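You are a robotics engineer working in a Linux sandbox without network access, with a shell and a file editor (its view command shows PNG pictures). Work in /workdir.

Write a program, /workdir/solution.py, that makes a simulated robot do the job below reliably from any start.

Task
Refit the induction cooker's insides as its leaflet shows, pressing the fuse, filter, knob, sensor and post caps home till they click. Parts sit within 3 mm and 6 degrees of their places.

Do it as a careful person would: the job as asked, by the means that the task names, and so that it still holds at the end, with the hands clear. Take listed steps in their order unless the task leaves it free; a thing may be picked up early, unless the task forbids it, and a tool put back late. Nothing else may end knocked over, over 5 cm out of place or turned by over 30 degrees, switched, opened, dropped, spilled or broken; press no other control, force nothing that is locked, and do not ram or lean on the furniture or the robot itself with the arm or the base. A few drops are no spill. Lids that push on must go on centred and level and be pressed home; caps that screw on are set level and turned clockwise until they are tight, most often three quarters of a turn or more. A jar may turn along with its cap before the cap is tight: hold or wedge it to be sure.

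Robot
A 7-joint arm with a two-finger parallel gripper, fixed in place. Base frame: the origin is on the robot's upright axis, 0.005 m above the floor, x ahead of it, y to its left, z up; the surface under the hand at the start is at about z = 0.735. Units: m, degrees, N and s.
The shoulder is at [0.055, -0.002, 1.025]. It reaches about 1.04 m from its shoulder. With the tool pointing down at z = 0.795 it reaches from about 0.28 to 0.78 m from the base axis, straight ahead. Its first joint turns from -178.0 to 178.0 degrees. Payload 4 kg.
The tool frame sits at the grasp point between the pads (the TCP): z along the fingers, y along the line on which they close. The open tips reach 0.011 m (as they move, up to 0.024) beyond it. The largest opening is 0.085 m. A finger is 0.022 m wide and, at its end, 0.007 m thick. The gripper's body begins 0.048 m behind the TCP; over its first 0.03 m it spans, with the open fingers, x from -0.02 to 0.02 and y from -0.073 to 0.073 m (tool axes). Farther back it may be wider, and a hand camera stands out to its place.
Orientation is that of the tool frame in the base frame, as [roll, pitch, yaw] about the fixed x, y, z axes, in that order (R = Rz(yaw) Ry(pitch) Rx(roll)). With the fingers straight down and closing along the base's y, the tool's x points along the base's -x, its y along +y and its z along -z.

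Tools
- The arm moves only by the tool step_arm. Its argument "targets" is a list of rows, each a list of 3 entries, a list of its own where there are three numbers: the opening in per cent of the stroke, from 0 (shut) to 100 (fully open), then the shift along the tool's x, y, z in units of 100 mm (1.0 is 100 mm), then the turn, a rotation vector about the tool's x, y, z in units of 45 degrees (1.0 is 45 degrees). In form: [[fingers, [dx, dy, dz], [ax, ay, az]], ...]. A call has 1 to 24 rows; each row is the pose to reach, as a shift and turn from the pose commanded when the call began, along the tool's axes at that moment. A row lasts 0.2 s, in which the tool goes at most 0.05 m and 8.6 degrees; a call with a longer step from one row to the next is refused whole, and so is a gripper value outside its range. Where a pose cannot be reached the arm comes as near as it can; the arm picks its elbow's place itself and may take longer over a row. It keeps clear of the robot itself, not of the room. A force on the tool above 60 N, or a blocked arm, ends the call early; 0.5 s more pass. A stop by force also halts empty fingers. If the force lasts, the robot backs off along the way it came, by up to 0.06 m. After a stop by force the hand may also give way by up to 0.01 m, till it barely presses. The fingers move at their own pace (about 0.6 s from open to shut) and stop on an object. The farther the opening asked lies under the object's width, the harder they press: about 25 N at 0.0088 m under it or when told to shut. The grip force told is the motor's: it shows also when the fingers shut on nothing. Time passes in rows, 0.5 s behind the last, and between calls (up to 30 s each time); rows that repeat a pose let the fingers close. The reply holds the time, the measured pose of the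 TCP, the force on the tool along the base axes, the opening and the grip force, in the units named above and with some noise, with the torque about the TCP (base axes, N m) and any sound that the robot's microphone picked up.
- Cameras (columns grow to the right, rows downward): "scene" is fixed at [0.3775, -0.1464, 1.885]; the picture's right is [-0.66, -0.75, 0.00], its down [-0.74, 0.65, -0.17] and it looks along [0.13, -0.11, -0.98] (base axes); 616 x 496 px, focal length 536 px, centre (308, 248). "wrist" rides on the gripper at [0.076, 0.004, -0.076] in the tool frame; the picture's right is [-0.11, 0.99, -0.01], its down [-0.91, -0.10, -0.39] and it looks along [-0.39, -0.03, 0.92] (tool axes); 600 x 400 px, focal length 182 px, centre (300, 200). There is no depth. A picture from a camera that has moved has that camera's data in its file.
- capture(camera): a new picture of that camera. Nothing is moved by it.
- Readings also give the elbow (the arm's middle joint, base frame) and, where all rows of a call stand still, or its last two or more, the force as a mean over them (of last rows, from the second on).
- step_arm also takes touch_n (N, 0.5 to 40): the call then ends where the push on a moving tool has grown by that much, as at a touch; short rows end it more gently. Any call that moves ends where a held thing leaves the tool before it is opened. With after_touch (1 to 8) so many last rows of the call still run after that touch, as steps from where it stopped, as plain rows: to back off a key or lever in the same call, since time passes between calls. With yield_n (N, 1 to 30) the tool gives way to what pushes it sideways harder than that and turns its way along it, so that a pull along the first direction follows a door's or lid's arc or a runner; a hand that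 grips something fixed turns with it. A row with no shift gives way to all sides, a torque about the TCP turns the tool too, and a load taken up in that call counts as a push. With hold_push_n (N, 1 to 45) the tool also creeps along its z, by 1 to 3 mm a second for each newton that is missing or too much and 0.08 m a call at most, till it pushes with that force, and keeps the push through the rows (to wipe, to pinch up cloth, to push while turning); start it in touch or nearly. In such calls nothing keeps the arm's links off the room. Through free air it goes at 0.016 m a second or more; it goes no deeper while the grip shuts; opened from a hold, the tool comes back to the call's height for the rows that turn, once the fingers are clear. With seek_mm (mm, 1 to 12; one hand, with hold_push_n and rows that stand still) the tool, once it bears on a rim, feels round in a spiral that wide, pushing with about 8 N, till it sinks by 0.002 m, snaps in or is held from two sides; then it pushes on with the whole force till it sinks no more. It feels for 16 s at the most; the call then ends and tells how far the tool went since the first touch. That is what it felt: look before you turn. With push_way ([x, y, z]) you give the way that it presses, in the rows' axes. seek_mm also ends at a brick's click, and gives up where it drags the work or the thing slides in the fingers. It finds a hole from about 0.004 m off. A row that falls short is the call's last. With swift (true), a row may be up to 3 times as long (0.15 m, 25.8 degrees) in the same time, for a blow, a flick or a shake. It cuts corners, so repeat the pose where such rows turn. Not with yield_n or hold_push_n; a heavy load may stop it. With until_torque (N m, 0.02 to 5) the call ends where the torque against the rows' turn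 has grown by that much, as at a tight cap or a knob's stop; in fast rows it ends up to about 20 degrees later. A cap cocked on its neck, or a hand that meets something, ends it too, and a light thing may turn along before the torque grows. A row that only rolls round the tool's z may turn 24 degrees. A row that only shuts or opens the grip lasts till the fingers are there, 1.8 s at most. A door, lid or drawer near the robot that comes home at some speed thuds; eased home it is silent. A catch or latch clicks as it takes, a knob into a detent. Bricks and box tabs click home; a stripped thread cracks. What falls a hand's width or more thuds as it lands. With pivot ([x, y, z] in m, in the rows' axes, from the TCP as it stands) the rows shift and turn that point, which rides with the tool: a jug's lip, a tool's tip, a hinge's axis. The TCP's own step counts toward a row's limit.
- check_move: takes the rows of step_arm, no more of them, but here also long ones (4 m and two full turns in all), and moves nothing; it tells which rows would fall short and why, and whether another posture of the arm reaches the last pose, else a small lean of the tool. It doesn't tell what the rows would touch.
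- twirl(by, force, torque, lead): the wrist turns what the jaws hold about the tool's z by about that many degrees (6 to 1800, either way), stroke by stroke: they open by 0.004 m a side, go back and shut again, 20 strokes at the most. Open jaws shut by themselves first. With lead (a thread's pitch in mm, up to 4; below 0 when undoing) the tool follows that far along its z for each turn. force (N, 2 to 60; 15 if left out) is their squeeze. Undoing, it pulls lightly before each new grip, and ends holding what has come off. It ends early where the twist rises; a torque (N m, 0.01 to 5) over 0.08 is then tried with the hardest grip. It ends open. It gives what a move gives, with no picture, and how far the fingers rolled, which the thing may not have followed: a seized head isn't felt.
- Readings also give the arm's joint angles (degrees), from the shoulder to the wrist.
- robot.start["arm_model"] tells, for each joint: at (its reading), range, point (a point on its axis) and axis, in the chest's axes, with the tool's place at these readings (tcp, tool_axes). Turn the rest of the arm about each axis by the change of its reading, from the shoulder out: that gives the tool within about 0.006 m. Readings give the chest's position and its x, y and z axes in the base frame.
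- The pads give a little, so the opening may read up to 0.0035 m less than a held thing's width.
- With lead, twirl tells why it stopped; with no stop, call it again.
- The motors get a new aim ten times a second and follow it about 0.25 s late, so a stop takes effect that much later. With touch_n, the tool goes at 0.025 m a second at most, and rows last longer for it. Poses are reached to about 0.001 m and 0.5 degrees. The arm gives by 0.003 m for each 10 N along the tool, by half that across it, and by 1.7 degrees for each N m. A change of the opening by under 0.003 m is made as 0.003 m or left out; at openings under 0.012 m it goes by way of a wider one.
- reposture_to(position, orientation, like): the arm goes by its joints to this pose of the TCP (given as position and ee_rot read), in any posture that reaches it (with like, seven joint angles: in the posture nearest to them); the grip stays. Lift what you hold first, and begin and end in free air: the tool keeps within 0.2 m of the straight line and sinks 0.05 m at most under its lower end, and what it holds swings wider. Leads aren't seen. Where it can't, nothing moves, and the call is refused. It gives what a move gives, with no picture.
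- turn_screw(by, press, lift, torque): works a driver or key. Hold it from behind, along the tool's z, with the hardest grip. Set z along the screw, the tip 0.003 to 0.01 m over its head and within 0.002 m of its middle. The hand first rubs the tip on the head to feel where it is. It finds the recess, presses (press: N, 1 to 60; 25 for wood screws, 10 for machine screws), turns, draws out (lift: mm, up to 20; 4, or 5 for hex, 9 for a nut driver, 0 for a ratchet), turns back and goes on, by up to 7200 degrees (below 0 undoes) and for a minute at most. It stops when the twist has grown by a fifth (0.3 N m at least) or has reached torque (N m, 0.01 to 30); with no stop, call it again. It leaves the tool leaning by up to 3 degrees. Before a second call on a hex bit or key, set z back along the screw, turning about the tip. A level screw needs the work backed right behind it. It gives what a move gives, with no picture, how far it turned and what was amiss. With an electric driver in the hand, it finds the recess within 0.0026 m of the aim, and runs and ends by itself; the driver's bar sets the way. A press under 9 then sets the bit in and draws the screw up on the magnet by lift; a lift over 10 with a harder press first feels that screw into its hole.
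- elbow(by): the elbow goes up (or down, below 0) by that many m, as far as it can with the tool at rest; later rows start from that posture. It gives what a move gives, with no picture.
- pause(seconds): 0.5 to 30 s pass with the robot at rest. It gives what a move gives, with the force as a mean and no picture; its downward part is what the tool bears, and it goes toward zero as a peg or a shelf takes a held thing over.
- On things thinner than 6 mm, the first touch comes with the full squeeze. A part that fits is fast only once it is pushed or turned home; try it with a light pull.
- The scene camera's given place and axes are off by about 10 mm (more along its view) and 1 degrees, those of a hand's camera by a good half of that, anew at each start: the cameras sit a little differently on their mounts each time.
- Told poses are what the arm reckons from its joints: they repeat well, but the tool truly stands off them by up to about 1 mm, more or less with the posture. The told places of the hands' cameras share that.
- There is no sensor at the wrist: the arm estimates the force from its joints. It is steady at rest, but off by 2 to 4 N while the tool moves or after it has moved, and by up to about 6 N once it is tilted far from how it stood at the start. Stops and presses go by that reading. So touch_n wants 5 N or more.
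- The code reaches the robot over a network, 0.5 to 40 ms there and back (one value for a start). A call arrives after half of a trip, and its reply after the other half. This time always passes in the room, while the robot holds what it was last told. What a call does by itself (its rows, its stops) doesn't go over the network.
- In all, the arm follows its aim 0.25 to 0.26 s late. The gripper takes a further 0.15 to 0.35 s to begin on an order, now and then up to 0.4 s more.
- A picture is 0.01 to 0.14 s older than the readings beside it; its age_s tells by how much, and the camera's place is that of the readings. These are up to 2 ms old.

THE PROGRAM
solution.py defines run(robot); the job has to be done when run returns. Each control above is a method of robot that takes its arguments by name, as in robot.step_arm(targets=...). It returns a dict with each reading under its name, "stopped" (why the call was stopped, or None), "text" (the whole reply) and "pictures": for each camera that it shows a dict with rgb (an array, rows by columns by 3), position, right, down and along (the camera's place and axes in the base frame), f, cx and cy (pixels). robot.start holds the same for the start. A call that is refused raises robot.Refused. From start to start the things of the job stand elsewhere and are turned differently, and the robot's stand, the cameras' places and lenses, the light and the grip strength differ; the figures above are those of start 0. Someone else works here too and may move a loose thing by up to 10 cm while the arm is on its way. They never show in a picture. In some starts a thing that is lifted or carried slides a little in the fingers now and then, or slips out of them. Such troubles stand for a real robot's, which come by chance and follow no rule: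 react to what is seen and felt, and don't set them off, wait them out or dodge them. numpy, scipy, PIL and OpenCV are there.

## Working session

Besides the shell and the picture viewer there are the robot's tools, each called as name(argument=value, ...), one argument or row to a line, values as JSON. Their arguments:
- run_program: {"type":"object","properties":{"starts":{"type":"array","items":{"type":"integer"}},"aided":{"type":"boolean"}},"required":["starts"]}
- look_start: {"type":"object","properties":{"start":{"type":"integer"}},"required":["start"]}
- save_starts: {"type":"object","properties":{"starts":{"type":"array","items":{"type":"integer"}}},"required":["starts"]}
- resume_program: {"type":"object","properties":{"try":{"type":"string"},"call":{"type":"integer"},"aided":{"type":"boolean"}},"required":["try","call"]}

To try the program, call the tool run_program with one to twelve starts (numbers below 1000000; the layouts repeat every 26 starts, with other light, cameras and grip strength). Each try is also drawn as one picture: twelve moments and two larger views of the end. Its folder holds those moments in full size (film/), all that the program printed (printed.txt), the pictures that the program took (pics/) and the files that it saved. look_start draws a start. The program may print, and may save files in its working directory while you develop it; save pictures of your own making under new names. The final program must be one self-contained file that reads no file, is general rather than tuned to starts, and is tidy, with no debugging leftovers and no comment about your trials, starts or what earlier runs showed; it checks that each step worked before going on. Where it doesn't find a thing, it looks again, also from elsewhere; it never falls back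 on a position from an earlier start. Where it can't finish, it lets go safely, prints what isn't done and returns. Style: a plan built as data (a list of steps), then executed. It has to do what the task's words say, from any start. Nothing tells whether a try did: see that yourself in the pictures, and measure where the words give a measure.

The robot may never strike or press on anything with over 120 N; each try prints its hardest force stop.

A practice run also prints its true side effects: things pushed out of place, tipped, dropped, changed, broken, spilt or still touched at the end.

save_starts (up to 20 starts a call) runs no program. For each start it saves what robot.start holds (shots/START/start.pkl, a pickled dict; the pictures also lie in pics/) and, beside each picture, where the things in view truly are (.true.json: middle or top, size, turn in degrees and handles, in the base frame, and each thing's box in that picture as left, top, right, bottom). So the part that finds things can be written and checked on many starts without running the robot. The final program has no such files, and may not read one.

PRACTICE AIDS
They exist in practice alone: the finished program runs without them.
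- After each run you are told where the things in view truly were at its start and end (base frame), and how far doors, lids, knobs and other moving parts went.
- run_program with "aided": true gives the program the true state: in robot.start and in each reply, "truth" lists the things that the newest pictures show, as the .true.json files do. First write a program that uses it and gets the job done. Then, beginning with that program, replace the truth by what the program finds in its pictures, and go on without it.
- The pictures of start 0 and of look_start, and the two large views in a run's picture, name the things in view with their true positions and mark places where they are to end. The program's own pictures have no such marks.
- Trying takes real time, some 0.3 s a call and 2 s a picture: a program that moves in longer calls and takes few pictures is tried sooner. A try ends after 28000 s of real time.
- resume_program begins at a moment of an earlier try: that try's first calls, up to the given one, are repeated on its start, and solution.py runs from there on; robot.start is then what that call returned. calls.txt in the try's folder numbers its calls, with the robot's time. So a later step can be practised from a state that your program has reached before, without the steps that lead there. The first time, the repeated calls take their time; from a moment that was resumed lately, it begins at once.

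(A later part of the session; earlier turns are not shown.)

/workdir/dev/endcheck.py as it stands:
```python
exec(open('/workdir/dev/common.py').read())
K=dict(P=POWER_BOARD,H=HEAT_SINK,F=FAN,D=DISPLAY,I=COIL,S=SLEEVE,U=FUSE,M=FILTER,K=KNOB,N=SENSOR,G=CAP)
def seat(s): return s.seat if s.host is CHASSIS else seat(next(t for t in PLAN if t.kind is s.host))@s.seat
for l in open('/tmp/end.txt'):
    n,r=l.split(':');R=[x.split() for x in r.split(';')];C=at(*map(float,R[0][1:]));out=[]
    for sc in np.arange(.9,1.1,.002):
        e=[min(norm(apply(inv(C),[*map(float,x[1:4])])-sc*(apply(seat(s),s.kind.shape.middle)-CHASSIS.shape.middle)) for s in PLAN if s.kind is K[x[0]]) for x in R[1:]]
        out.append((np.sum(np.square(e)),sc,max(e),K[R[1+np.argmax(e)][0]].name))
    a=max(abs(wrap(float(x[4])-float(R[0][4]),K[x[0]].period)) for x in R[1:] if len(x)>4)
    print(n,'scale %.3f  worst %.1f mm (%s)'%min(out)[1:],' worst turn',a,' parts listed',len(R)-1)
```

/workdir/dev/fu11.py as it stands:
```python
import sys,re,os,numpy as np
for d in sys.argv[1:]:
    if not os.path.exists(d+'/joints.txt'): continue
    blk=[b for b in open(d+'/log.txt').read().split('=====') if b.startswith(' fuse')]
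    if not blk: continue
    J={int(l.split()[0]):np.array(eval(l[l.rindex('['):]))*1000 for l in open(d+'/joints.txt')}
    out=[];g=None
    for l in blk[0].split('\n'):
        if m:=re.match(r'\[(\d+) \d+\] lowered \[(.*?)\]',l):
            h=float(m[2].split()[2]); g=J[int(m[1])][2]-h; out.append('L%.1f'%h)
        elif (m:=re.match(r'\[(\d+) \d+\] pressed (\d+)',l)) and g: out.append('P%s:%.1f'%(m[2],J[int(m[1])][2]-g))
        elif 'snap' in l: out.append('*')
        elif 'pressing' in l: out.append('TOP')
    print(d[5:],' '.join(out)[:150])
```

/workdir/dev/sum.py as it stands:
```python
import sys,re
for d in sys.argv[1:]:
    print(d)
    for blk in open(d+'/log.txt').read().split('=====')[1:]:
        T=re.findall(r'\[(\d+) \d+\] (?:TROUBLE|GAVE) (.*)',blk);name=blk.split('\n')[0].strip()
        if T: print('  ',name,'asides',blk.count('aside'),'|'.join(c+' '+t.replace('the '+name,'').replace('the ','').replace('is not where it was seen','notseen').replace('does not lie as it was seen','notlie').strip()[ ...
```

run_program(
  starts=[19994,20022,20055,20086,20119,20146,20173,20200,20227,20229,20257,20284],
)

```text
start 19994: the program ran to its end; ended at 951 s after 658 calls; force stops 0; side effects: none; picture: runs/061_start19994/film.png
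truly, at the start (base frame, m): cooker chassis middle [0.476, -0.34, 0.768], turned -131.0 degrees; power board middle [0.776, -0.272, 0.75], turned -131.0 degrees; heat sink middle [0.624, -0.158, 0.749], turned 40.0 degrees; cooling fan middle [0.71, -0.165, 0.745], turned 71.0 degrees; display board middle [0.559, -0.072, 0.746], turned -129.0 degrees; induction coil middle [0.387, -0.653, 0.745], turned 39.0 degrees; blue sleeve middle [0.304, -0.434, 0.75], turned 13.0 degrees; blue sleeve middle [0.264, -0.387, 0.75], turned -106.0 degrees; blue sleeve middle [0.251, -0.553, 0.75], turned 167.0 degrees; ceramic fuse middle [0.786, -0.06, 0.749], turned -100.0 degrees; mains filter middle [0.682, -0.093, 0.748], turned 33.0 degrees; red dial knob middle [0.191, -0.557, 0.743], turned -71.0 degrees; heat sensor middle [0.729, 0.078, 0.745], turned 133.0 degrees; green post cap middle [0.314, -0.793, 0.743], turned -67.0 degrees; green post cap middle [0.242, -0.612, 0.743], turned 168.0 degrees; green post cap middle [0.273, -0.511, 0.743], turned 155.0 degrees
truly, at the end (base frame, m): cooker chassis middle [0.477, -0.34, 0.768], turned -131.0 degrees; power board middle [0.548, -0.401, 0.765], turned -131.0 degrees; heat sink middle [0.596, -0.371, 0.767], turned 49.0 degrees; cooling fan middle [0.487, -0.27, 0.754], turned 139.0 degrees; display board middle [0.381, -0.257, 0.761], turned -131.0 degrees; induction coil middle [0.474, -0.338, 0.794], turned -131.0 degrees; blue sleeve middle [0.411, -0.283, 0.77], turned 32.0 degrees; blue sleeve middle [0.441, -0.434, 0.77], turned -102.0 degrees; ceramic fuse middle [0.494, -0.437, 0.763], turned 49.0 degrees; mains filter middle [0.409, -0.36, 0.757], turned -131.0 degrees; red dial knob middle [0.349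, -0.294, 0.768], turned -118.0 degrees; heat sensor middle [0.485, -0.347, 0.805], turned 87.0 degrees; green post cap middle [0.411, -0.283, 0.799], turned 27.0 degrees; green post cap middle [0.441, -0.434, 0.799], turned 143.0 degrees; green post cap middle [0.565, -0.291, 0.799], turned -126.0 degrees
Mishap: the arm was stopped on its way (stopped in row 7: the held thing left the tool; the commanded pose is now the measured one).
All parts are fitted.

start 20022: the program ran to its end; ended at 832 s after 608 calls; force stops 0; side effects: none; picture: runs/061_start20022/film.png
truly, at the start (base frame, m): cooker chassis middle [0.409, -0.522, 0.779], turned -149.0 degrees; power board middle [0.681, -0.389, 0.763], turned -146.0 degrees; heat sink middle [0.542, -0.353, 0.762], turned -136.0 degrees; cooling fan middle [0.661, -0.154, 0.759], turned 110.0 degrees; display board middle [0.547, -0.211, 0.759], turned -153.0 degrees; induction coil middle [0.285, -0.743, 0.759], turned 127.0 degrees; blue sleeve middle [0.097, -0.59, 0.763], turned -160.0 degrees; blue sleeve middle [0.619, -0.302, 0.763], turned 84.0 degrees; blue sleeve middle [0.118, -0.643, 0.763], turned 155.0 degrees; ceramic fuse middle [0.772, -0.458, 0.762], turned -102.0 degrees; mains filter middle [0.177, -0.5, 0.761], turned -76.0 degrees; red dial knob middle [0.189, -0.622, 0.757], turned 174.0 degrees; heat sensor middle [0.368, -0.318, 0.759], turned 8.0 degrees; green post cap middle [0.207, -0.564, 0.757], turned -4.0 degrees; green post cap middle [0.02, -0.637, 0.757], turned 137.0 degrees; green post cap middle [0.678, -0.249, 0.757], turned -94.0 degrees
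truly, at the end (base frame, m): cooker chassis middle [0.409, -0.522, 0.779], turned -149.0 degrees; power board middle [0.452, -0.595, 0.777], turned -150.0 degrees; heat sink middle [0.501, -0.583, 0.778], turned -150.0 degrees; cooling fan middle [0.438, -0.466, 0.766], turned 31.0 degrees; display board middle [0.352, -0.424, 0.773], turned -149.0 degrees; induction coil middle [0.408, -0.519, 0.803], turned -149.0 degrees; blue sleeve middle [0.37, -0.454, 0.781], turned -138.0 degrees; blue sleeve middle [0.353, -0.592, 0.781], turned 173.0 degrees; ceramic fuse middle [0.396, -0.61, 0.775], turned -150.0 degrees; mains filter middle [0.346, -0.52, 0.769], turned -149.0 degrees; red dial knob middle [0.314, -0.446, 0.78], turned 100.0 degrees; heat sensor middle [0.414, -0.529, 0.813], turned -18.0 degrees; green post cap middle [0.352, -0.592, 0.807], turned -60.0 degrees; green post cap middle [0.369, -0.454, 0.807], turned -175.0 degrees; green post cap middle [0.498, -0.506, 0.807], turned -64.0 degrees
Mishap: the knob does not lie as it was seen.
All parts are fitted.

start 20055: the program ran to its end; ended at 899 s after 617 calls; force stops 0; side effects: none; picture: runs/061_start20055/film.png
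truly, at the start (base frame, m): cooker chassis middle [0.409, -0.356, 0.765], turned 36.0 degrees; power board middle [0.666, -0.252, 0.748], turned -126.0 degrees; heat sink middle [0.723, -0.057, 0.746], turned -53.0 degrees; cooling fan middle [0.627, 0.009, 0.743], turned -23.0 degrees; display board middle [0.459, -0.08, 0.743], turned -138.0 degrees; induction coil middle [0.244, -0.689, 0.743], turned 109.0 degrees; blue sleeve middle [0.029, -0.678, 0.748], turned 0.0 degrees; blue sleeve middle [0.541, -0.141, 0.748], turned -49.0 degrees; blue sleeve middle [0.131, -0.521, 0.748], turned 155.0 degrees; ceramic fuse middle [0.658, -0.08, 0.747], turned 49.0 degrees; mains filter middle [-0.035, -0.594, 0.746], turned -58.0 degrees; red dial knob middle [0.06, -0.527, 0.741], turned -163.0 degrees; heat sensor middle [0.112, -0.607, 0.743], turned 100.0 degrees; green post cap middle [0.562, -0.249, 0.741], turned 103.0 degrees; green post cap middle [0.062, -0.489, 0.741], turned -10.0 degrees; green post cap middle [0.104, -0.442, 0.741], turned 177.0 degrees
truly, at the end (base frame, m): cooker chassis middle [0.409, -0.356, 0.765], turned 36.0 degrees; power board middle [0.354, -0.281, 0.762], turned 36.0 degrees; heat sink middle [0.302, -0.299, 0.764], turned 36.0 degrees; cooling fan middle [0.383, -0.42, 0.751], turned -54.0 degrees; display board middle [0.482, -0.456, 0.758], turned 36.0 degrees; induction coil middle [0.411, -0.359, 0.791], turned 36.0 degrees; blue sleeve middle [0.313, -0.382, 0.767], turned 35.0 degrees; blue sleeve middle [0.459, -0.425, 0.767], turned -166.0 degrees; ceramic fuse middle [0.414, -0.259, 0.76], turned 36.0 degrees; mains filter middle [0.478, -0.351, 0.754], turned 36.0 degrees; red dial knob middle [0.52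, -0.428, 0.766], turned -31.0 degrees; heat sensor middle [0.403, -0.348, 0.802], turned 139.0 degrees; green post cap middle [0.313, -0.382, 0.795], turned 137.0 degrees; green post cap middle [0.463, -0.273, 0.795], turned 115.0 degrees; green post cap middle [0.459, -0.425, 0.795], turned -144.0 degrees
All parts are fitted.

start 20086: the program ran to its end; ended at 903 s after 612 calls; force stops 0; side effects: none; picture: runs/061_start20086/film.png
truly, at the start (base frame, m): cooker chassis middle [0.475, -0.413, 0.766], turned -137.0 degrees; power board middle [0.788, -0.347, 0.751], turned 113.0 degrees; heat sink middle [0.606, -0.287, 0.749], turned 27.0 degrees; cooling fan middle [0.672, -0.178, 0.746], turned -108.0 degrees; display board middle [0.505, -0.135, 0.746], turned -109.0 degrees; induction coil middle [0.259, -0.671, 0.746], turned -122.0 degrees; blue sleeve middle [0.124, -0.546, 0.751], turned 154.0 degrees; blue sleeve middle [0.395, -0.716, 0.751], turned -51.0 degrees; blue sleeve middle [0.545, -0.227, 0.751], turned 67.0 degrees; ceramic fuse middle [0.371, -0.229, 0.75], turned -23.0 degrees; mains filter middle [0.294, -0.311, 0.749], turned 30.0 degrees; red dial knob middle [0.62, -0.086, 0.744], turned -26.0 degrees; heat sensor middle [0.278, -0.495, 0.746], turned -7.0 degrees; green post cap middle [0.133, -0.481, 0.744], turned -173.0 degrees; green post cap middle [0.077, -0.597, 0.744], turned -36.0 degrees; green post cap middle [0.2, -0.556, 0.744], turned -161.0 degrees
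truly, at the end (base frame, m): cooker chassis middle [0.416, -0.423, 0.766], turned -137.0 degrees; power board middle [0.474, -0.486, 0.764], turned -138.0 degrees; heat sink middle [0.52, -0.465, 0.765], turned 42.0 degrees; cooling fan middle [0.433, -0.362, 0.754], turned -138.0 degrees; display board middle [0.339, -0.34, 0.76], turned -138.0 degrees; induction coil middle [0.414, -0.421, 0.79], turned -137.0 degrees; blue sleeve middle [0.375, -0.504, 0.768], turned 170.0 degrees; blue sleeve middle [0.363, -0.365, 0.768], turned -141.0 degrees; ceramic fuse middle [0.422, -0.512, 0.762], turned 42.0 degrees; mains filter middle [0.354, -0.434, 0.757], turned 43.0 degrees; red dial knob middle [0.307, -0.369, 0.767], turned -153.0 degrees; heat sensor middle [0.423, -0.43, 0.8], turned 51.0 degrees; green post cap middle [0.5, -0.389, 0.794], turned -58.0 degrees; green post cap middle [0.363, -0.365, 0.794], turned 9.0 degrees; green post cap middle [0.375, -0.505, 0.794], turned 146.0 degrees
All parts are fitted.

start 20119: the program ran to its end; ended at 1165 s after 750 calls; force stops 0; side effects: none; picture: runs/061_start20119/film.png
truly, at the start (base frame, m): cooker chassis middle [0.424, -0.514, 0.767], turned -156.0 degrees; power board middle [0.768, -0.318, 0.751], turned -180.0 degrees; heat sink middle [0.609, -0.221, 0.749], turned -142.0 degrees; cooling fan middle [0.506, -0.288, 0.746], turned 95.0 degrees; display board middle [0.422, -0.19, 0.746], turned -125.0 degrees; induction coil middle [0.231, -0.797, 0.746], turned -137.0 degrees; blue sleeve middle [0.009, -0.786, 0.751], turned 56.0 degrees; blue sleeve middle [0.535, -0.158, 0.751], turned -82.0 degrees; blue sleeve middle [0.123, -0.612, 0.751], turned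 -115.0 degrees; ceramic fuse middle [0.585, -0.133, 0.75], turned 39.0 degrees; mains filter middle [0.167, -0.591, 0.749], turned -99.0 degrees; red dial knob middle [0.057, -0.591, 0.744], turned 6.0 degrees; heat sensor middle [0.286, -0.377, 0.746], turned 39.0 degrees; green post cap middle [0.067, -0.631, 0.744], turned 72.0 degrees; green post cap middle [0.605, -0.425, 0.744], turned 69.0 degrees; green post cap middle [0.165, -0.513, 0.744], turned -112.0 degrees
truly, at the end (base frame, m): cooker chassis middle [0.418, -0.509, 0.767], turned -155.0 degrees; power board middle [0.457, -0.59, 0.765], turned -155.0 degrees; heat sink middle [0.51, -0.584, 0.766], turned -155.0 degrees; cooling fan middle [0.454, -0.452, 0.754], turned 26.0 degrees; display board middle [0.367, -0.4, 0.761], turned -155.0 degrees; induction coil middle [0.416, -0.507, 0.793], turned -155.0 degrees; blue sleeve middle [0.383, -0.434, 0.769], turned 134.0 degrees; blue sleeve middle [0.351, -0.579, 0.769], turned -85.0 degrees; ceramic fuse middle [0.396, -0.601, 0.763], turned -155.0 degrees; mains filter middle [0.352, -0.5, 0.757], turned 25.0 degrees; red dial knob middle [0.325, -0.42, 0.768], turned 122.0 degrees; heat sensor middle [0.422, -0.519, 0.803], turned 43.0 degrees; green post cap middle [0.514, -0.501, 0.797], turned 157.0 degrees; green post cap middle [0.383, -0.433, 0.797], turned 65.0 degrees; green post cap middle [0.351, -0.578, 0.797], turned -160.0 degrees
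Mishap: the sleeve does not lie as it was seen.
Mishap: the sleeve does not go into its seat.
All parts are fitted.

start 20146: the program ran to its end; ended at 870 s after 604 calls; force stops 0; side effects: none; picture: runs/061_start20146/film.png
truly, at the start (base frame, m): cooker chassis middle [0.337, -0.48, 0.781], turned -130.0 degrees; power board middle [0.625, -0.38, 0.764], turned 44.0 degrees; heat sink middle [0.488, -0.317, 0.763], turned -130.0 degrees; cooling fan middle [0.554, -0.23, 0.759], turned -39.0 degrees; display board middle [0.422, -0.176, 0.76], turned -148.0 degrees; induction coil middle [0.174, -0.812, 0.759], turned 73.0 degrees; blue sleeve middle [0.099, -0.598, 0.764], turned -38.0 degrees; blue sleeve middle [-0.004, -0.654, 0.764], turned 29.0 degrees; blue sleeve middle [0.187, -0.6, 0.764], turned 171.0 degrees; ceramic fuse middle [0.574, -0.124, 0.763], turned -131.0 degrees; mains filter middle [-0.066, -0.658, 0.762], turned -156.0 degrees; red dial knob middle [0.46, -0.211, 0.758], turned -152.0 degrees; heat sensor middle [0.115, -0.556, 0.759], turned 67.0 degrees; green post cap middle [0.268, -0.697, 0.758], turned 45.0 degrees; green post cap middle [-0.006, -0.758, 0.758], turned 102.0 degrees; green post cap middle [0.542, -0.598, 0.758], turned 36.0 degrees
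truly, at the end (base frame, m): cooker chassis middle [0.337, -0.48, 0.781], turned -130.0 degrees; power board middle [0.406, -0.539, 0.778], turned -130.0 degrees; heat sink middle [0.452, -0.51, 0.78], turned 50.0 degrees; cooling fan middle [0.346, -0.414, 0.767], turned -41.0 degrees; display board middle [0.245, -0.401, 0.774], turned -130.0 degrees; induction coil middle [0.333, -0.478, 0.806], turned -130.0 degrees; blue sleeve middle [0.273, -0.426, 0.783], turned -15.0 degrees; blue sleeve middle [0.303, -0.57, 0.783], turned 60.0 degrees; ceramic fuse middle [0.355, -0.573, 0.776], turned 50.0 degrees; mains filter middle [0.273, -0.5, 0.771], turned -131.0 degrees; red dial knob middle [0.215, -0.437, 0.781], turned 98.0 degrees; heat sensor middle [0.344, -0.486, 0.817], turned 96.0 degrees; green post cap middle [0.421, -0.433, 0.81], turned -19.0 degrees; green post cap middle [0.304, -0.571, 0.81], turned 104.0 degrees; green post cap middle [0.273, -0.426, 0.81], turned 13.0 degrees
All parts are fitted.

start 20173: the program ran to its end; ended at 1837 s after 1068 calls; force stops 0; side effects: none; picture: runs/061_start20173/film.png
truly, at the start (base frame, m): cooker chassis middle [0.525, -0.475, 0.78], turned -139.0 degrees; power board middle [0.81, -0.369, 0.763], turned -138.0 degrees; heat sink middle [0.657, -0.316, 0.762], turned -124.0 degrees; cooling fan middle [0.714, -0.081, 0.758], turned 136.0 degrees; display board middle [0.62, -0.167, 0.758], turned -133.0 degrees; induction coil middle [0.362, -0.697, 0.758], turned 24.0 degrees; blue sleeve middle [0.167, -0.66, 0.763], turned 122.0 degrees; blue sleeve middle [0.333, -0.41, 0.763], turned 124.0 degrees; blue sleeve middle [0.256, -0.631, 0.763], turned -156.0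 degrees; ceramic fuse middle [0.692, -0.199, 0.762], turned 128.0 degrees; mains filter middle [0.767, -0.193, 0.761], turned -95.0 degrees; red dial knob middle [0.502, -0.197, 0.756], turned -13.0 degrees; heat sensor middle [0.242, -0.492, 0.758], turned 131.0 degrees; green post cap middle [0.298, -0.457, 0.756], turned 142.0 degrees; green post cap middle [0.174, -0.611, 0.756], turned -36.0 degrees; green post cap middle [0.261, -0.547, 0.756], turned -113.0 degrees
truly, at the end (base frame, m): cooker chassis middle [0.525, -0.475, 0.78], turned -139.0 degrees; power board middle [0.587, -0.547, 0.778], turned -139.0 degrees; heat sink middle [0.64, -0.524, 0.779], turned -139.0 degrees; cooling fan middle [0.545, -0.407, 0.766], turned -139.0 degrees; display board middle [0.442, -0.38, 0.773], turned -139.0 degrees; induction coil middle [0.522, -0.473, 0.807], turned -139.0 degrees; blue sleeve middle [0.467, -0.409, 0.783], turned 130.0 degrees; ceramic fuse middle [0.529, -0.574, 0.776], turned 41.0 degrees; mains filter middle [0.455, -0.486, 0.77], turned -139.0 degrees; red dial knob middle [0.406, -0.412, 0.781], turned -128.0 degrees; heat sensor middle [0.531, -0.483, 0.818], turned -112.0 degrees; green post cap middle [0.62, -0.44, 0.812], turned 169.0 degrees; green post cap middle [0.476, -0.565, 0.812], turned 66.0 degrees; green post cap middle [0.467, -0.409, 0.812], turned -92.0 degrees
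Mishap: the arm was stopped on its way (stopped in row 17: the held thing left the tool; the commanded pose is now the measured one).
Mishap: the heat sensor does not lie as it was seen.
Mishap: the heat sensor did not click.
Mishap: the post cap has slid in the fingers.
Mishap: the post cap has slid in the fingers.
All parts are fitted.

start 20200: the program ran to its end; ended at 1093 s after 723 calls; force stops 0; side effects: none; picture: runs/061_start20200/film.png
truly, at the start (base frame, m): cooker chassis middle [0.428, -0.52, 0.777], turned -151.0 degrees; power board middle [0.712, -0.378, 0.761], turned 5.0 degrees; heat sink middle [0.581, -0.317, 0.76], turned -150.0 degrees; cooling fan middle [0.612, -0.237, 0.756], turned 167.0 degrees; display board middle [0.501, -0.222, 0.757], turned -144.0 degrees; induction coil middle [0.209, -0.739, 0.756], turned -178.0 degrees; blue sleeve middle [0.227, -0.434, 0.761], turned -92.0 degrees; blue sleeve middle [0.249, -0.552, 0.761], turned 133.0 degrees; blue sleeve middle [0.062, -0.658, 0.761], turned -71.0 degrees; ceramic fuse middle [0.696, -0.208, 0.76], turned -117.0 degrees; mains filter middle [0.37, -0.32, 0.759], turned -92.0 degrees; red dial knob middle [0.62, -0.108, 0.754], turned 45.0 degrees; heat sensor middle [0.022, -0.66, 0.756], turned -157.0 degrees; green post cap middle [0.162, -0.586, 0.754], turned 50.0 degrees; green post cap middle [0.546, -0.262, 0.754], turned 168.0 degrees; green post cap middle [0.057, -0.603, 0.754], turned -100.0 degrees
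truly, at the end (base frame, m): cooker chassis middle [0.481, -0.499, 0.777], turned -149.0 degrees; power board middle [0.527, -0.575, 0.775], turned -149.0 degrees; heat sink middle [0.579, -0.564, 0.776], turned -149.0 degrees; cooling fan middle [0.51, -0.44, 0.764], turned 121.0 degrees; display board middle [0.42, -0.397, 0.771], turned -149.0 degrees; induction coil middle [0.48, -0.496, 0.803], turned -149.0 degrees; blue sleeve middle [0.422, -0.573, 0.779], turned -77.0 degrees; blue sleeve middle [0.439, -0.428, 0.779], turned 158.0 degrees; ceramic fuse middle [0.468, -0.591, 0.773], turned 31.0 degrees; mains filter middle [0.415, -0.497, 0.767], turned 31.0 degrees; red dial knob middle [0.381, -0.421, 0.778], turned 92.0 degrees; heat sensor middle [0.487, -0.507, 0.813], turned -105.0 degrees; green post cap middle [0.422, -0.574, 0.807], turned 9.0 degrees; green post cap middle [0.575, -0.482, 0.807], turned -146.0 degrees; green post cap middle [0.439, -0.429, 0.807], turned -55.0 degrees
Mishap: the hold does not suit the seat.
All parts are fitted.

start 20227: the program ran to its end; ended at 867 s after 589 calls; force stops 0; side effects: none; picture: runs/061_start20227/film.png
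truly, at the start (base frame, m): cooker chassis middle [0.501, -0.116, 0.77], turned 94.0 degrees; power board middle [0.715, 0.233, 0.755], turned 69.0 degrees; heat sink middle [0.673, 0.077, 0.753], turned -145.0 degrees; cooling fan middle [0.471, 0.057, 0.75], turned -109.0 degrees; display board middle [0.389, 0.137, 0.751], turned -94.0 degrees; induction coil middle [0.601, -0.448, 0.75], turned 75.0 degrees; blue sleeve middle [0.403, -0.619, 0.755], turned -113.0 degrees; blue sleeve middle [0.712, -0.017, 0.755], turned 31.0 degrees; blue sleeve middle [0.489, -0.336, 0.755], turned -30.0 degrees; ceramic fuse middle [0.392, -0.506, 0.754], turned 99.0 degrees; mains filter middle [0.457, 0.237, 0.753], turned -103.0 degrees; red dial knob middle [0.482, -0.492, 0.749], turned -36.0 degrees; heat sensor middle [0.529, -0.62, 0.75], turned 132.0 degrees; green post cap middle [0.609, 0.18, 0.749], turned -56.0 degrees; green post cap middle [0.4, -0.393, 0.749], turned -14.0 degrees; green post cap middle [0.443, -0.342, 0.749], turned 27.0 degrees
truly, at the end (base frame, m): cooker chassis middle [0.501, -0.116, 0.77], turned 94.0 degrees; power board middle [0.42, -0.122, 0.768], turned 94.0 degrees; heat sink middle [0.409, -0.17, 0.769], turned 94.0 degrees; cooling fan middle [0.537, -0.165, 0.758], turned -86.0 degrees; display board middle [0.609, -0.109, 0.764], turned 94.0 degrees; induction coil middle [0.503, -0.116, 0.793], turned 94.0 degrees; blue sleeve middle [0.476, -0.201, 0.772], turned -25.0 degrees; ceramic fuse middle [0.431, -0.067, 0.766], turned -86.0 degrees; mains filter middle [0.53, -0.063, 0.761], turned 94.0 degrees; red dial knob middle [0.606, -0.067, 0.77], turned -81.0 degrees; heat sensor middle [0.491, -0.117, 0.802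], turned -150.0 degrees; green post cap middle [0.576, -0.111, 0.797], turned -83.0 degrees; green post cap middle [0.465, -0.037, 0.797], turned -43.0 degrees; green post cap middle [0.476, -0.2, 0.797], turned -15.0 degrees
All parts are fitted.

start 20229: the program ran to its end; ended at 867 s after 599 calls; force stops 0; side effects: none; picture: runs/061_start20229/film.png
truly, at the start (base frame, m): cooker chassis middle [0.38, -0.457, 0.772], turned -134.0 degrees; power board middle [0.679, -0.336, 0.755], turned 69.0 degrees; heat sink middle [0.556, -0.315, 0.753], turned -154.0 degrees; cooling fan middle [0.601, -0.133, 0.75], turned 42.0 degrees; display board middle [0.46, -0.208, 0.75], turned -156.0 degrees; induction coil middle [0.16, -0.695, 0.75], turned 58.0 degrees; blue sleeve middle [0.169, -0.473, 0.755], turned 160.0 degrees; blue sleeve middle [-0.011, -0.606, 0.755], turned -60.0 degrees; blue sleeve middle [0.029, -0.545, 0.755], turned 8.0 degrees; ceramic fuse middle [0.066, -0.515, 0.754], turned 102.0 degrees; mains filter middle [0.475, -0.264, 0.753], turned 50.0 degrees; red dial knob middle [0.614, -0.264, 0.748], turned 117.0 degrees; heat sensor middle [0.119, -0.434, 0.75], turned -104.0 degrees; green post cap middle [0.53, -0.247, 0.748], turned -170.0 degrees; green post cap middle [0.307, -0.265, 0.748], turned 34.0 degrees; green post cap middle [0.163, -0.392, 0.748], turned -149.0 degrees
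truly, at the end (base frame, m): cooker chassis middle [0.38, -0.457, 0.772], turned -134.0 degrees; power board middle [0.448, -0.523, 0.77], turned -134.0 degrees; heat sink middle [0.498, -0.496, 0.771], turned 46.0 degrees; cooling fan middle [0.394, -0.388, 0.758], turned 46.0 degrees; display board middle [0.289, -0.369, 0.765], turned -134.0 degrees; induction coil middle [0.377, -0.454, 0.799], turned -134.0 degrees; blue sleeve middle [0.34, -0.55, 0.774], turned -25.0 degrees; blue sleeve middle [0.317, -0.396, 0.774], turned 60.0 degrees; ceramic fuse middle [0.393, -0.555, 0.767], turned 46.0 degrees; mains filter middle [0.311, -0.473, 0.762], turned -134.0 degrees; red dial knob middle [0.255, -0.404, 0.773], turned 13.0 degrees; heat sensor middle [0.387, -0.464, 0.81], turned -85.0 degrees; green post cap middle [0.317, -0.396, 0.803], turned 155.0 degrees; green post cap middle [0.34, -0.55, 0.803], turned -10.0 degrees; green post cap middle [0.471, -0.413, 0.803], turned -78.0 degrees; fuse rest middle [0.066, -0.515, 0.747], turned -78.0 degrees
All parts are fitted.

start 20257: the program ran to its end; ended at 846 s after 602 calls; force stops 0; side effects: none; picture: runs/061_start20257/film.png
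truly, at the start (base frame, m): cooker chassis middle [0.43, -0.431, 0.773], turned -143.0 degrees; power board middle [0.722, -0.274, 0.758], turned -141.0 degrees; heat sink middle [0.584, -0.236, 0.756], turned 68.0 degrees; cooling fan middle [0.687, -0.084, 0.753], turned -33.0 degrees; display board middle [0.396, -0.194, 0.754], turned -144.0 degrees; induction coil middle [0.178, -0.697, 0.753], turned 67.0 degrees; blue sleeve middle [0.256, -0.43, 0.758], turned -12.0 degrees; blue sleeve middle [0.232, -0.504, 0.758], turned 124.0 degrees; blue sleeve middle [0.303, -0.51, 0.758], turned 24.0 degrees; ceramic fuse middle [0.498, -0.231, 0.757], turned 143.0 degrees; mains filter middle [0.559, -0.163, 0.756], turned 24.0 degrees; red dial knob middle [0.146, -0.433, 0.752], turned 118.0 degrees; heat sensor middle [0.247, -0.322, 0.753], turned 105.0 degrees; green post cap middle [0.208, -0.459, 0.752], turned -47.0 degrees; green post cap middle [0.318, -0.589, 0.752], turned 21.0 degrees; green post cap middle [0.382, -0.63, 0.752], turned 0.0 degrees
truly, at the end (base frame, m): cooker chassis middle [0.43, -0.431, 0.773], turned -143.0 degrees; power board middle [0.481, -0.498, 0.771], turned -143.0 degrees; heat sink middle [0.528, -0.482, 0.772], turned -143.0 degrees; cooling fan middle [0.452, -0.372, 0.761], turned -53.0 degrees; display board middle [0.363, -0.341, 0.767], turned -143.0 degrees; induction coil middle [0.428, -0.429, 0.797], turned -143.0 degrees; blue sleeve middle [0.381, -0.507, 0.775], turned 137.0 degrees; blue sleeve middle [0.383, -0.369, 0.775], turned 77.0 degrees; ceramic fuse middle [0.427, -0.519, 0.769], turned 37.0 degrees; mains filter middle [0.367, -0.436, 0.764], turned -143.0 degrees; red dial knob middle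 [0.328, -0.367, 0.775], turned 47.0 degrees; heat sensor middle [0.435, -0.439, 0.807], turned 112.0 degrees; green post cap middle [0.517, -0.406, 0.801], turned 41.0 degrees; green post cap middle [0.383, -0.369, 0.801], turned 52.0 degrees; green post cap middle [0.381, -0.508, 0.801], turned 85.0 degrees
All parts are fitted.

start 20284: the program ran to its end; ended at 844 s after 601 calls; force stops 0; side effects: none; picture: runs/061_start20284/film.png
truly, at the start (base frame, m): cooker chassis middle [0.512, -0.401, 0.764], turned -123.0 degrees; power board middle [0.791, -0.264, 0.747], turned -142.0 degrees; heat sink middle [0.682, 0.049, 0.746], turned -114.0 degrees; cooling fan middle [0.624, -0.223, 0.742], turned 177.0 degrees; display board middle [0.55, -0.07, 0.742], turned -143.0 degrees; induction coil middle [0.309, -0.669, 0.742], turned -112.0 degrees; blue sleeve middle [0.3, -0.516, 0.747], turned 164.0 degrees; blue sleeve middle [0.294, -0.34, 0.747], turned -42.0 degrees; blue sleeve middle [0.359, -0.56, 0.747], turned -9.0 degrees; ceramic fuse middle [0.55, -0.19, 0.746], turned 45.0 degrees; mains filter middle [0.099, -0.563, 0.745], turned -123.0 degrees; red dial knob middle [0.206, -0.449, 0.74], turned -21.0 degrees; heat sensor middle [0.686, -0.08, 0.742], turned 34.0 degrees; green post cap middle [0.384, -0.233, 0.74], turned 140.0 degrees; green post cap middle [0.203, -0.533, 0.74], turned 60.0 degrees; green post cap middle [0.161, -0.557, 0.74], turned 164.0 degrees
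truly, at the end (base frame, m): cooker chassis middle [0.513, -0.401, 0.764], turned -123.0 degrees; power board middle [0.591, -0.451, 0.762], turned -123.0 degrees; heat sink middle [0.633, -0.416, 0.763], turned 57.0 degrees; cooling fan middle [0.513, -0.333, 0.75], turned 148.0 degrees; display board middle [0.409, -0.335, 0.757], turned -123.0 degrees; induction coil middle [0.51, -0.399, 0.79], turned -123.0 degrees; blue sleeve middle [0.493, -0.497, 0.766], turned -43.0 degrees; blue sleeve middle [0.441, -0.355, 0.766], turned 0.0 degrees; ceramic fuse middle [0.544, -0.493, 0.759], turned -123.0 degrees; mains filter middle [0.45, -0.43, 0.754], turned -123.0 degrees; red dial knob middle [0.384, -0.375, 0.765], turned -72.0 degrees; heat sensor middle [0.521, -0.406, 0.801], turned 8.0 degrees; green post cap middle [0.592, -0.342, 0.794], turned -163.0 degrees; green post cap middle [0.492, -0.498, 0.794], turned 36.0 degrees; green post cap middle [0.441, -0.355, 0.794], turned -161.0 degrees
All parts are fitted.
```

```bash
cd /workdir && export OMP_NUM_THREADS=1; cat > /tmp/end.txt <<'E'
19994: C 477 -340 768 -131; P 548 -401 765 -131; H 596 -371 767 49; F 487 -270 754 139; D 381 -257 761 -131; I 474 -338 794 -131; S 411 -283 770; S 441 -434 770; U 494 -437 763 49; M 409 -360 757 -131; K 349 -294 768; N 485 -347 805; G 411 -283 799; G 441 -434 799; G 565 -291 799
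20022: C 409 -522 779 -149; P 452 -595 777 -150; H 501 -583 778 -150; F 438 -466 766 31; D 352 -424 773 -149; I 408 -519 803 -149; S 370 -454 781; S 353 -592 781; U 396 -610 775 -150; M 346 -520 769 -149; K 314 -446 780; N 414 -529 813; G 352 -592 807; G 369 -454 807; G 498 -506 807
20086: C 416 -423 766 -137; P 474 -486 764 -138; H 520 -465 765 42; F 433 -362 754 -138; D 339 -340 760 -138; I 414 -421 790 -137; S 375 -504 768; S 363 -365 768; U 422 -512 762 42; M 354 -434 757 43; K 307 -369 767; N 423 -430 800; G 500 -389 794; G 363 -365 794; G 375 -505 794
20119: C 418 -509 767 -155; P 457 -590 765 -155; H 510 -584 766 -155; F 454 -452 754 26; D 367 -400 761 -155; I 416 -507 793 -155; S 383 -434 769; S 351 -579 769; U 396 -601 763 -155; M 352 -500 757 25; K 325 -420 768; N 422 -519 803; G 514 -501 797; G 383 -433 797; G 351 -578 797
20173: C 525 -475 780 -139; P 587 -547 778 -139; H 640 -524 779 -139; F 545 -407 766 -139; D 442 -380 773 -139; I 522 -473 807 -139; S 467 -409 783; U 529 -574 776 41; M 455 -486 770 -139; K 406 -412 781; N 531 -483 818; G 620 -440 812; G 476 -565 812; G 467 -409 812
20200: C 481 -499 777 -149; P 527 -575 775 -149; H 579 -564 776 -149; F 510 -440 764 121; D 420 -397 771 -149; I 480 -496 803 -149; S 422 -573 779; S 439 -428 779; U 468 -591 773 31; M 415 -497 767 31; K 381 -421 778; N 487 -507 813; G 422 -574 807; G 575 -482 807; G 439 -429 807
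E
python3 dev/endcheck.py; python3 dev/sum.py runs/061_*; python3 dev/fu11.py runs/061_*; for s in 20086 20200 20119; do echo $s; grep cooker runs/061_start$s/log.txt | tr -d '[]' | awk '($4*$4+$5*$5)>9'; done
```

```text
19994 scale 1.076  worst 2.1 mm (heat sink)  worst turn 0.0  parts listed 14
20022 scale 0.964  worst 1.8 mm (knob)  worst turn 1.0  parts listed 14
20086 scale 0.970  worst 1.4 mm (heat sink)  worst turn 1.0  parts listed 14
20119 scale 1.028  worst 1.7 mm (heat sensor)  worst turn 1.0  parts listed 14
20173 scale 1.082  worst 1.6 mm (fuse)  worst turn 0.0  parts listed 13
20200 scale 1.014  worst 1.6 mm (heat sensor)  worst turn 0.0  parts listed 14
runs/061_start19994
   fan asides 0 196 arm was stopped on its way (stoppe
runs/061_start20022
   knob asides 0 252 notlie
runs/061_start20055
runs/061_start20086
runs/061_start20119
   sleeve asides 1 354 notlie|466 does not go into its seat
runs/061_start20146
runs/061_start20173
   fan asides 0 199 arm was stopped on its way (stoppe
   heat sensor asides 2 522 notlie|591 did not click
   post cap asides 3 825 has slid in fingers|936 has slid in fingers
runs/061_start20200
   power board asides 2 108 hold does not suit seat
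runs/061_start20227
runs/061_start20229
runs/061_start20257
runs/061_start20284
061_start19994 L5.5 P16:4.2 * P26:0.5
061_start20022 L4.5 * P16:0.2
061_start20055 L3.4 * L1.0
061_start20086 L4.4 L4.6 * P16:0.4
061_start20119 L5.3 * P16:0.7
061_start20146 * L0.7
061_start20173 L4.5 P16:2.8 * P26:-0.3
061_start20200 L4.7 * P16:0.3
061_start20227 L3.4 * P16:0.5
061_start20229 L3.3 * P16:0.5
061_start20257 L4.6 * P16:0.5
061_start20284 L4.0 * P16:0.6
20086
20200
105 66 cooker  68.2  -30.73  -0.12 -84.987 0.105 0.143
108 66 cooker 52.87 20.66 -0.11 1.759 0.171 0.706
20119
```

```bash
cd /workdir && awk '/===== sleeve/{p=1} /===== coil/{p=0} p' runs/061_start20119/log.txt | grep -v "^\S* \S* track" | cut -c1-170 | head -100
```

```text
[275 60] ===== sleeve
[280 61] inspect [1.4  0.77 0.63] [1.55 0.11 0.  ] [-0.  0.  1.] 
[280 61] hold 17.075 24 ((np.float64(16.401754641805777), np.float64(26.401754641805777), 0), array([-18.33, 501.26, 773.03,   3.33,   0.  ,   0.  ]))
[290 61] width 16.100 16.402
[297 62] held 1.002 1.257 0.458 0.488 15.600 
[297 62] cooker [-0.3  -0.86  0.72] -0.168 0.490
[300 62] held 0.246 1.726 0.531 0.488 15.600 
[300 62] cooker [-0.09 -0.06  0.02] 0.061 0.515
[304 62]    >> step_arm {'touch_n': 8} stopped in row 20:  {}
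[305 62] lowered [ 0.08 -0.24 -1.03] 0.900
[309 62] cooker [0.27 0.08 0.21] 0.023 0.509
[309 63] seated [ 0.17 -0.14 -0.04] 1.593 0.813 0.550 0.539
[309 63] ===== sleeve
[314 63] inspect [1.5  0.82 0.68] [-0.06  0.48  0.  ] [-0.  0.  1.] 
[314 63] hold 15.190 24 ((np.float64(16.401754641805777), np.float64(26.401754641805777), 0), array([-84.08, 615.16, 773.03,   3.08,  -0.  ,   0.  ]))
[324 63] width 15.600 16.402
[331 64] held -0.421 0.931 0.382 0.477 15.600 
[331 64] cooker [-0.4   0.   -0.98] -0.094 0.504
[334 64] held -0.060 1.246 0.422 0.477 15.600 
[334 64] cooker [ 0.03 -0.16  0.04] 0.082 0.519
[338 64]    >> step_arm {'touch_n': 8} stopped in row 20:  {}
[339 64] lowered [-0.1   0.27  0.18] -0.400
[343 64] cooker [-0.36  0.49 -0.21] -0.016 0.490
[343 64] seated [-0.1   0.18  0.07] 1.038 0.813 0.628 0.577
[343 64] ===== sleeve
[348 65] inspect [1.49 0.83 0.66] [-1.01  0.23  0.  ] [-0. -0.  1.] 
[348 66] hold 36.274 24 ((np.float64(16.401754641805777), np.float64(26.401754641805777), 18), array([-93.7 , 783.99, 775.25,   6.7 ,   2.1 , -17.88]))
[354 66] TROUBLE the sleeve does not lie as it was seen
[366 67] inspect [1.34 0.82 0.52] [ -9.51 -66.37  -0.  ] [-0. -0.  1.] 
[366 68] hold 49.314 24 ((np.float64(16.401754641805777), np.float64(26.401754641805777), 30), array([-94.07, 847.95, 775.3 ,   4.07,   2.13, -29.92]))
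[377 68] width 15.600 16.402
[385 69] held 4.049 0.533 0.357 0.500 15.600 
[385 69] cooker [ 0.44 -0.22  0.5 ] -0.090 0.590
[388 69] held -0.616 0.291 0.396 0.500 15.600 
[388 69] cooker [-0.05  0.15 -0.23] -0.006 0.580
[392 69]    >> step_arm {'touch_n': 8} stopped in row 18:  {}
[393 69] lowered [ 0.42 -0.17  3.09] 1.300
[394 69] rubbed [ 0.12 -0.27  2.89] [ 1.6 -0.9 13.7]
[398 69] held 1.399 0.856 0.405 0.500 15.600 
[398 69] cooker [-0.47  0.46  0.08] 0.079 0.580
[402 69]    >> step_arm {'touch_n': 8} stopped in row 17:  {}
[403 69] lowered [ 0.31 -0.28  2.96] 1.000
[404 69] rubbed [ 0.11 -0.38  2.96] [ 2.8 -1.  13.2]
[408 70] held -0.108 0.627 0.415 0.500 15.600 
[408 70] cooker [-0.68  0.81  0.14] 0.165 0.572
[412 70]    >> step_arm {'touch_n': 8} stopped in row 17:  {}
[413 70] lowered [ 0.05 -0.26  3.  ] 0.800
[414 70] rubbed [-0.75  0.34  2.9 ] [-0.6  3.1 14.4]
[418 70] held 1.894 0.599 0.337 0.500 15.600 
[418 70] cooker [-0.19 -0.08  0.05] 0.016 0.574
[422 70]    >> step_arm {'touch_n': 8} stopped in row 17:  {}
[423 70] lowered [ 0.68 -1.07  3.15] 0.300
[424 70] rubbed [ 0.18 -0.57  3.05] [ 3.  -1.9 11.9]
[428 70] held -0.248 0.763 0.348 0.500 15.600 
[428 70] cooker [-1.26  1.88 -0.09] 0.220 0.569
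[432 70]    >> step_arm {'touch_n': 8} stopped in row 18:  {}
[433 70] lowered [-0.37 -0.55  3.32] 0.800
[434 70] rubbed [-0.37 -0.55  3.22] [-0.3 -0.3 12.9]
[438 70] held 0.047 1.032 0.376 0.500 15.600 
[438 71] cooker [-0.23  0.87  0.06] -0.071 0.569
[442 71]    >> step_arm {'touch_n': 8} stopped in row 17:  {}
[443 71] lowered [0.77 0.32 3.06] -0.100
[444 71] rubbed [0.57 0.32 2.96] [ 3.2 -0.8 12.5]
[448 71] held -0.114 0.951 0.387 0.500 15.600 
[448 71] cooker [-1.27  0.49  0.23] 0.453 0.566
[452 71]    >> step_arm {'touch_n': 8} stopped in row 17:  {}
[453 71] lowered [-0.55  0.41  2.63] 1.600
[454 71] rubbed [-0.55  0.61  2.63] [-3.7  4.3 14.4]
[458 71] held -1.465 0.623 0.400 0.500 15.600 
[458 71] cooker [ 0.31 -0.15 -0.16] -0.044 0.566
[462 71]    >> step_arm {'touch_n': 8} stopped in row 19:  {}
[463 71] lowered [ 0.27 -0.94  2.83] 0.800
[464 71] rubbed [ 0.27 -1.04  2.83] [-1.2  2.3 15.1]
[466 71] TROUBLE the sleeve does not go into its seat
[471 87] aside [-31.68 545.96 771.38   1.85   0.51 -30.  ] [-0.  0.  1.]
[476 87]    >> step_arm {'touch_n': 8} stopped in row 21:  {}
[477 87] lowered [-0.8  -0.67  2.72] -0.900
[479 87]    >> step_arm {'touch_n': 8} stopped in row 6:  {}
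[480 87] lowered [-0.5  -0.77  2.82] 1.000
[482 87]    >> step_arm {'touch_n': 8} stopped in row 6:  {}
[483 87] lowered [-1.   -1.17  2.72] -0.500
[489 87] cooker [-1.18  1.3  -0.13] 0.143 0.647
[489 87] seated [-0.16  0.32  0.  ] 0.602 -0.030 0.131 0.126
[492 88] cooker [0.39 0.01 0.1 ] 0.044 0.527
[492 88] seated [-0.1  -0.13  0.01] 0.663 0.033 0.102 0.080
[495 88] cooker [-0.26 -0.47 -0.53] -0.057 0.661
[506 90] inspect [1.35 0.77 0.59] [-1.54 -0.63 -0.  ] [-0. -0.  1.] 
[519 91] examine [1.27 0.76 0.61] [ 0.01 -0.01  1.  ] 
[519 91] hold 15.469 24 ((np.float64(16.401754641805777), np.float64(26.401754641805777), 0), array([-31.81, 551.25, 772.16, -38.32,  -0.62,  -0.73]))
[530 92] width 16.100 16.402
[537 92] held 0.432 0.280 0.558 0.518 15.600 
[537 92] cooker [-0.16  0.23  0.51] 0.090 0.615
[540 92] held 0.465 0.274 0.566 0.518 15.600 
[540 92] cooker [ 0.26  0.12 -0.06] -0.010 0.611
[544 92]    >> step_arm {'touch_n': 8} stopped in row 21:  {}
[545 92] lowered [ 0.24 -0.05  0.48] -0.100
[549 92] cooker [-0.06  0.01 -0.03] -0.026 0.616
[549 93] seated [-0.28  0.13  0.05] 3.847 0.794 0.594 0.596
```

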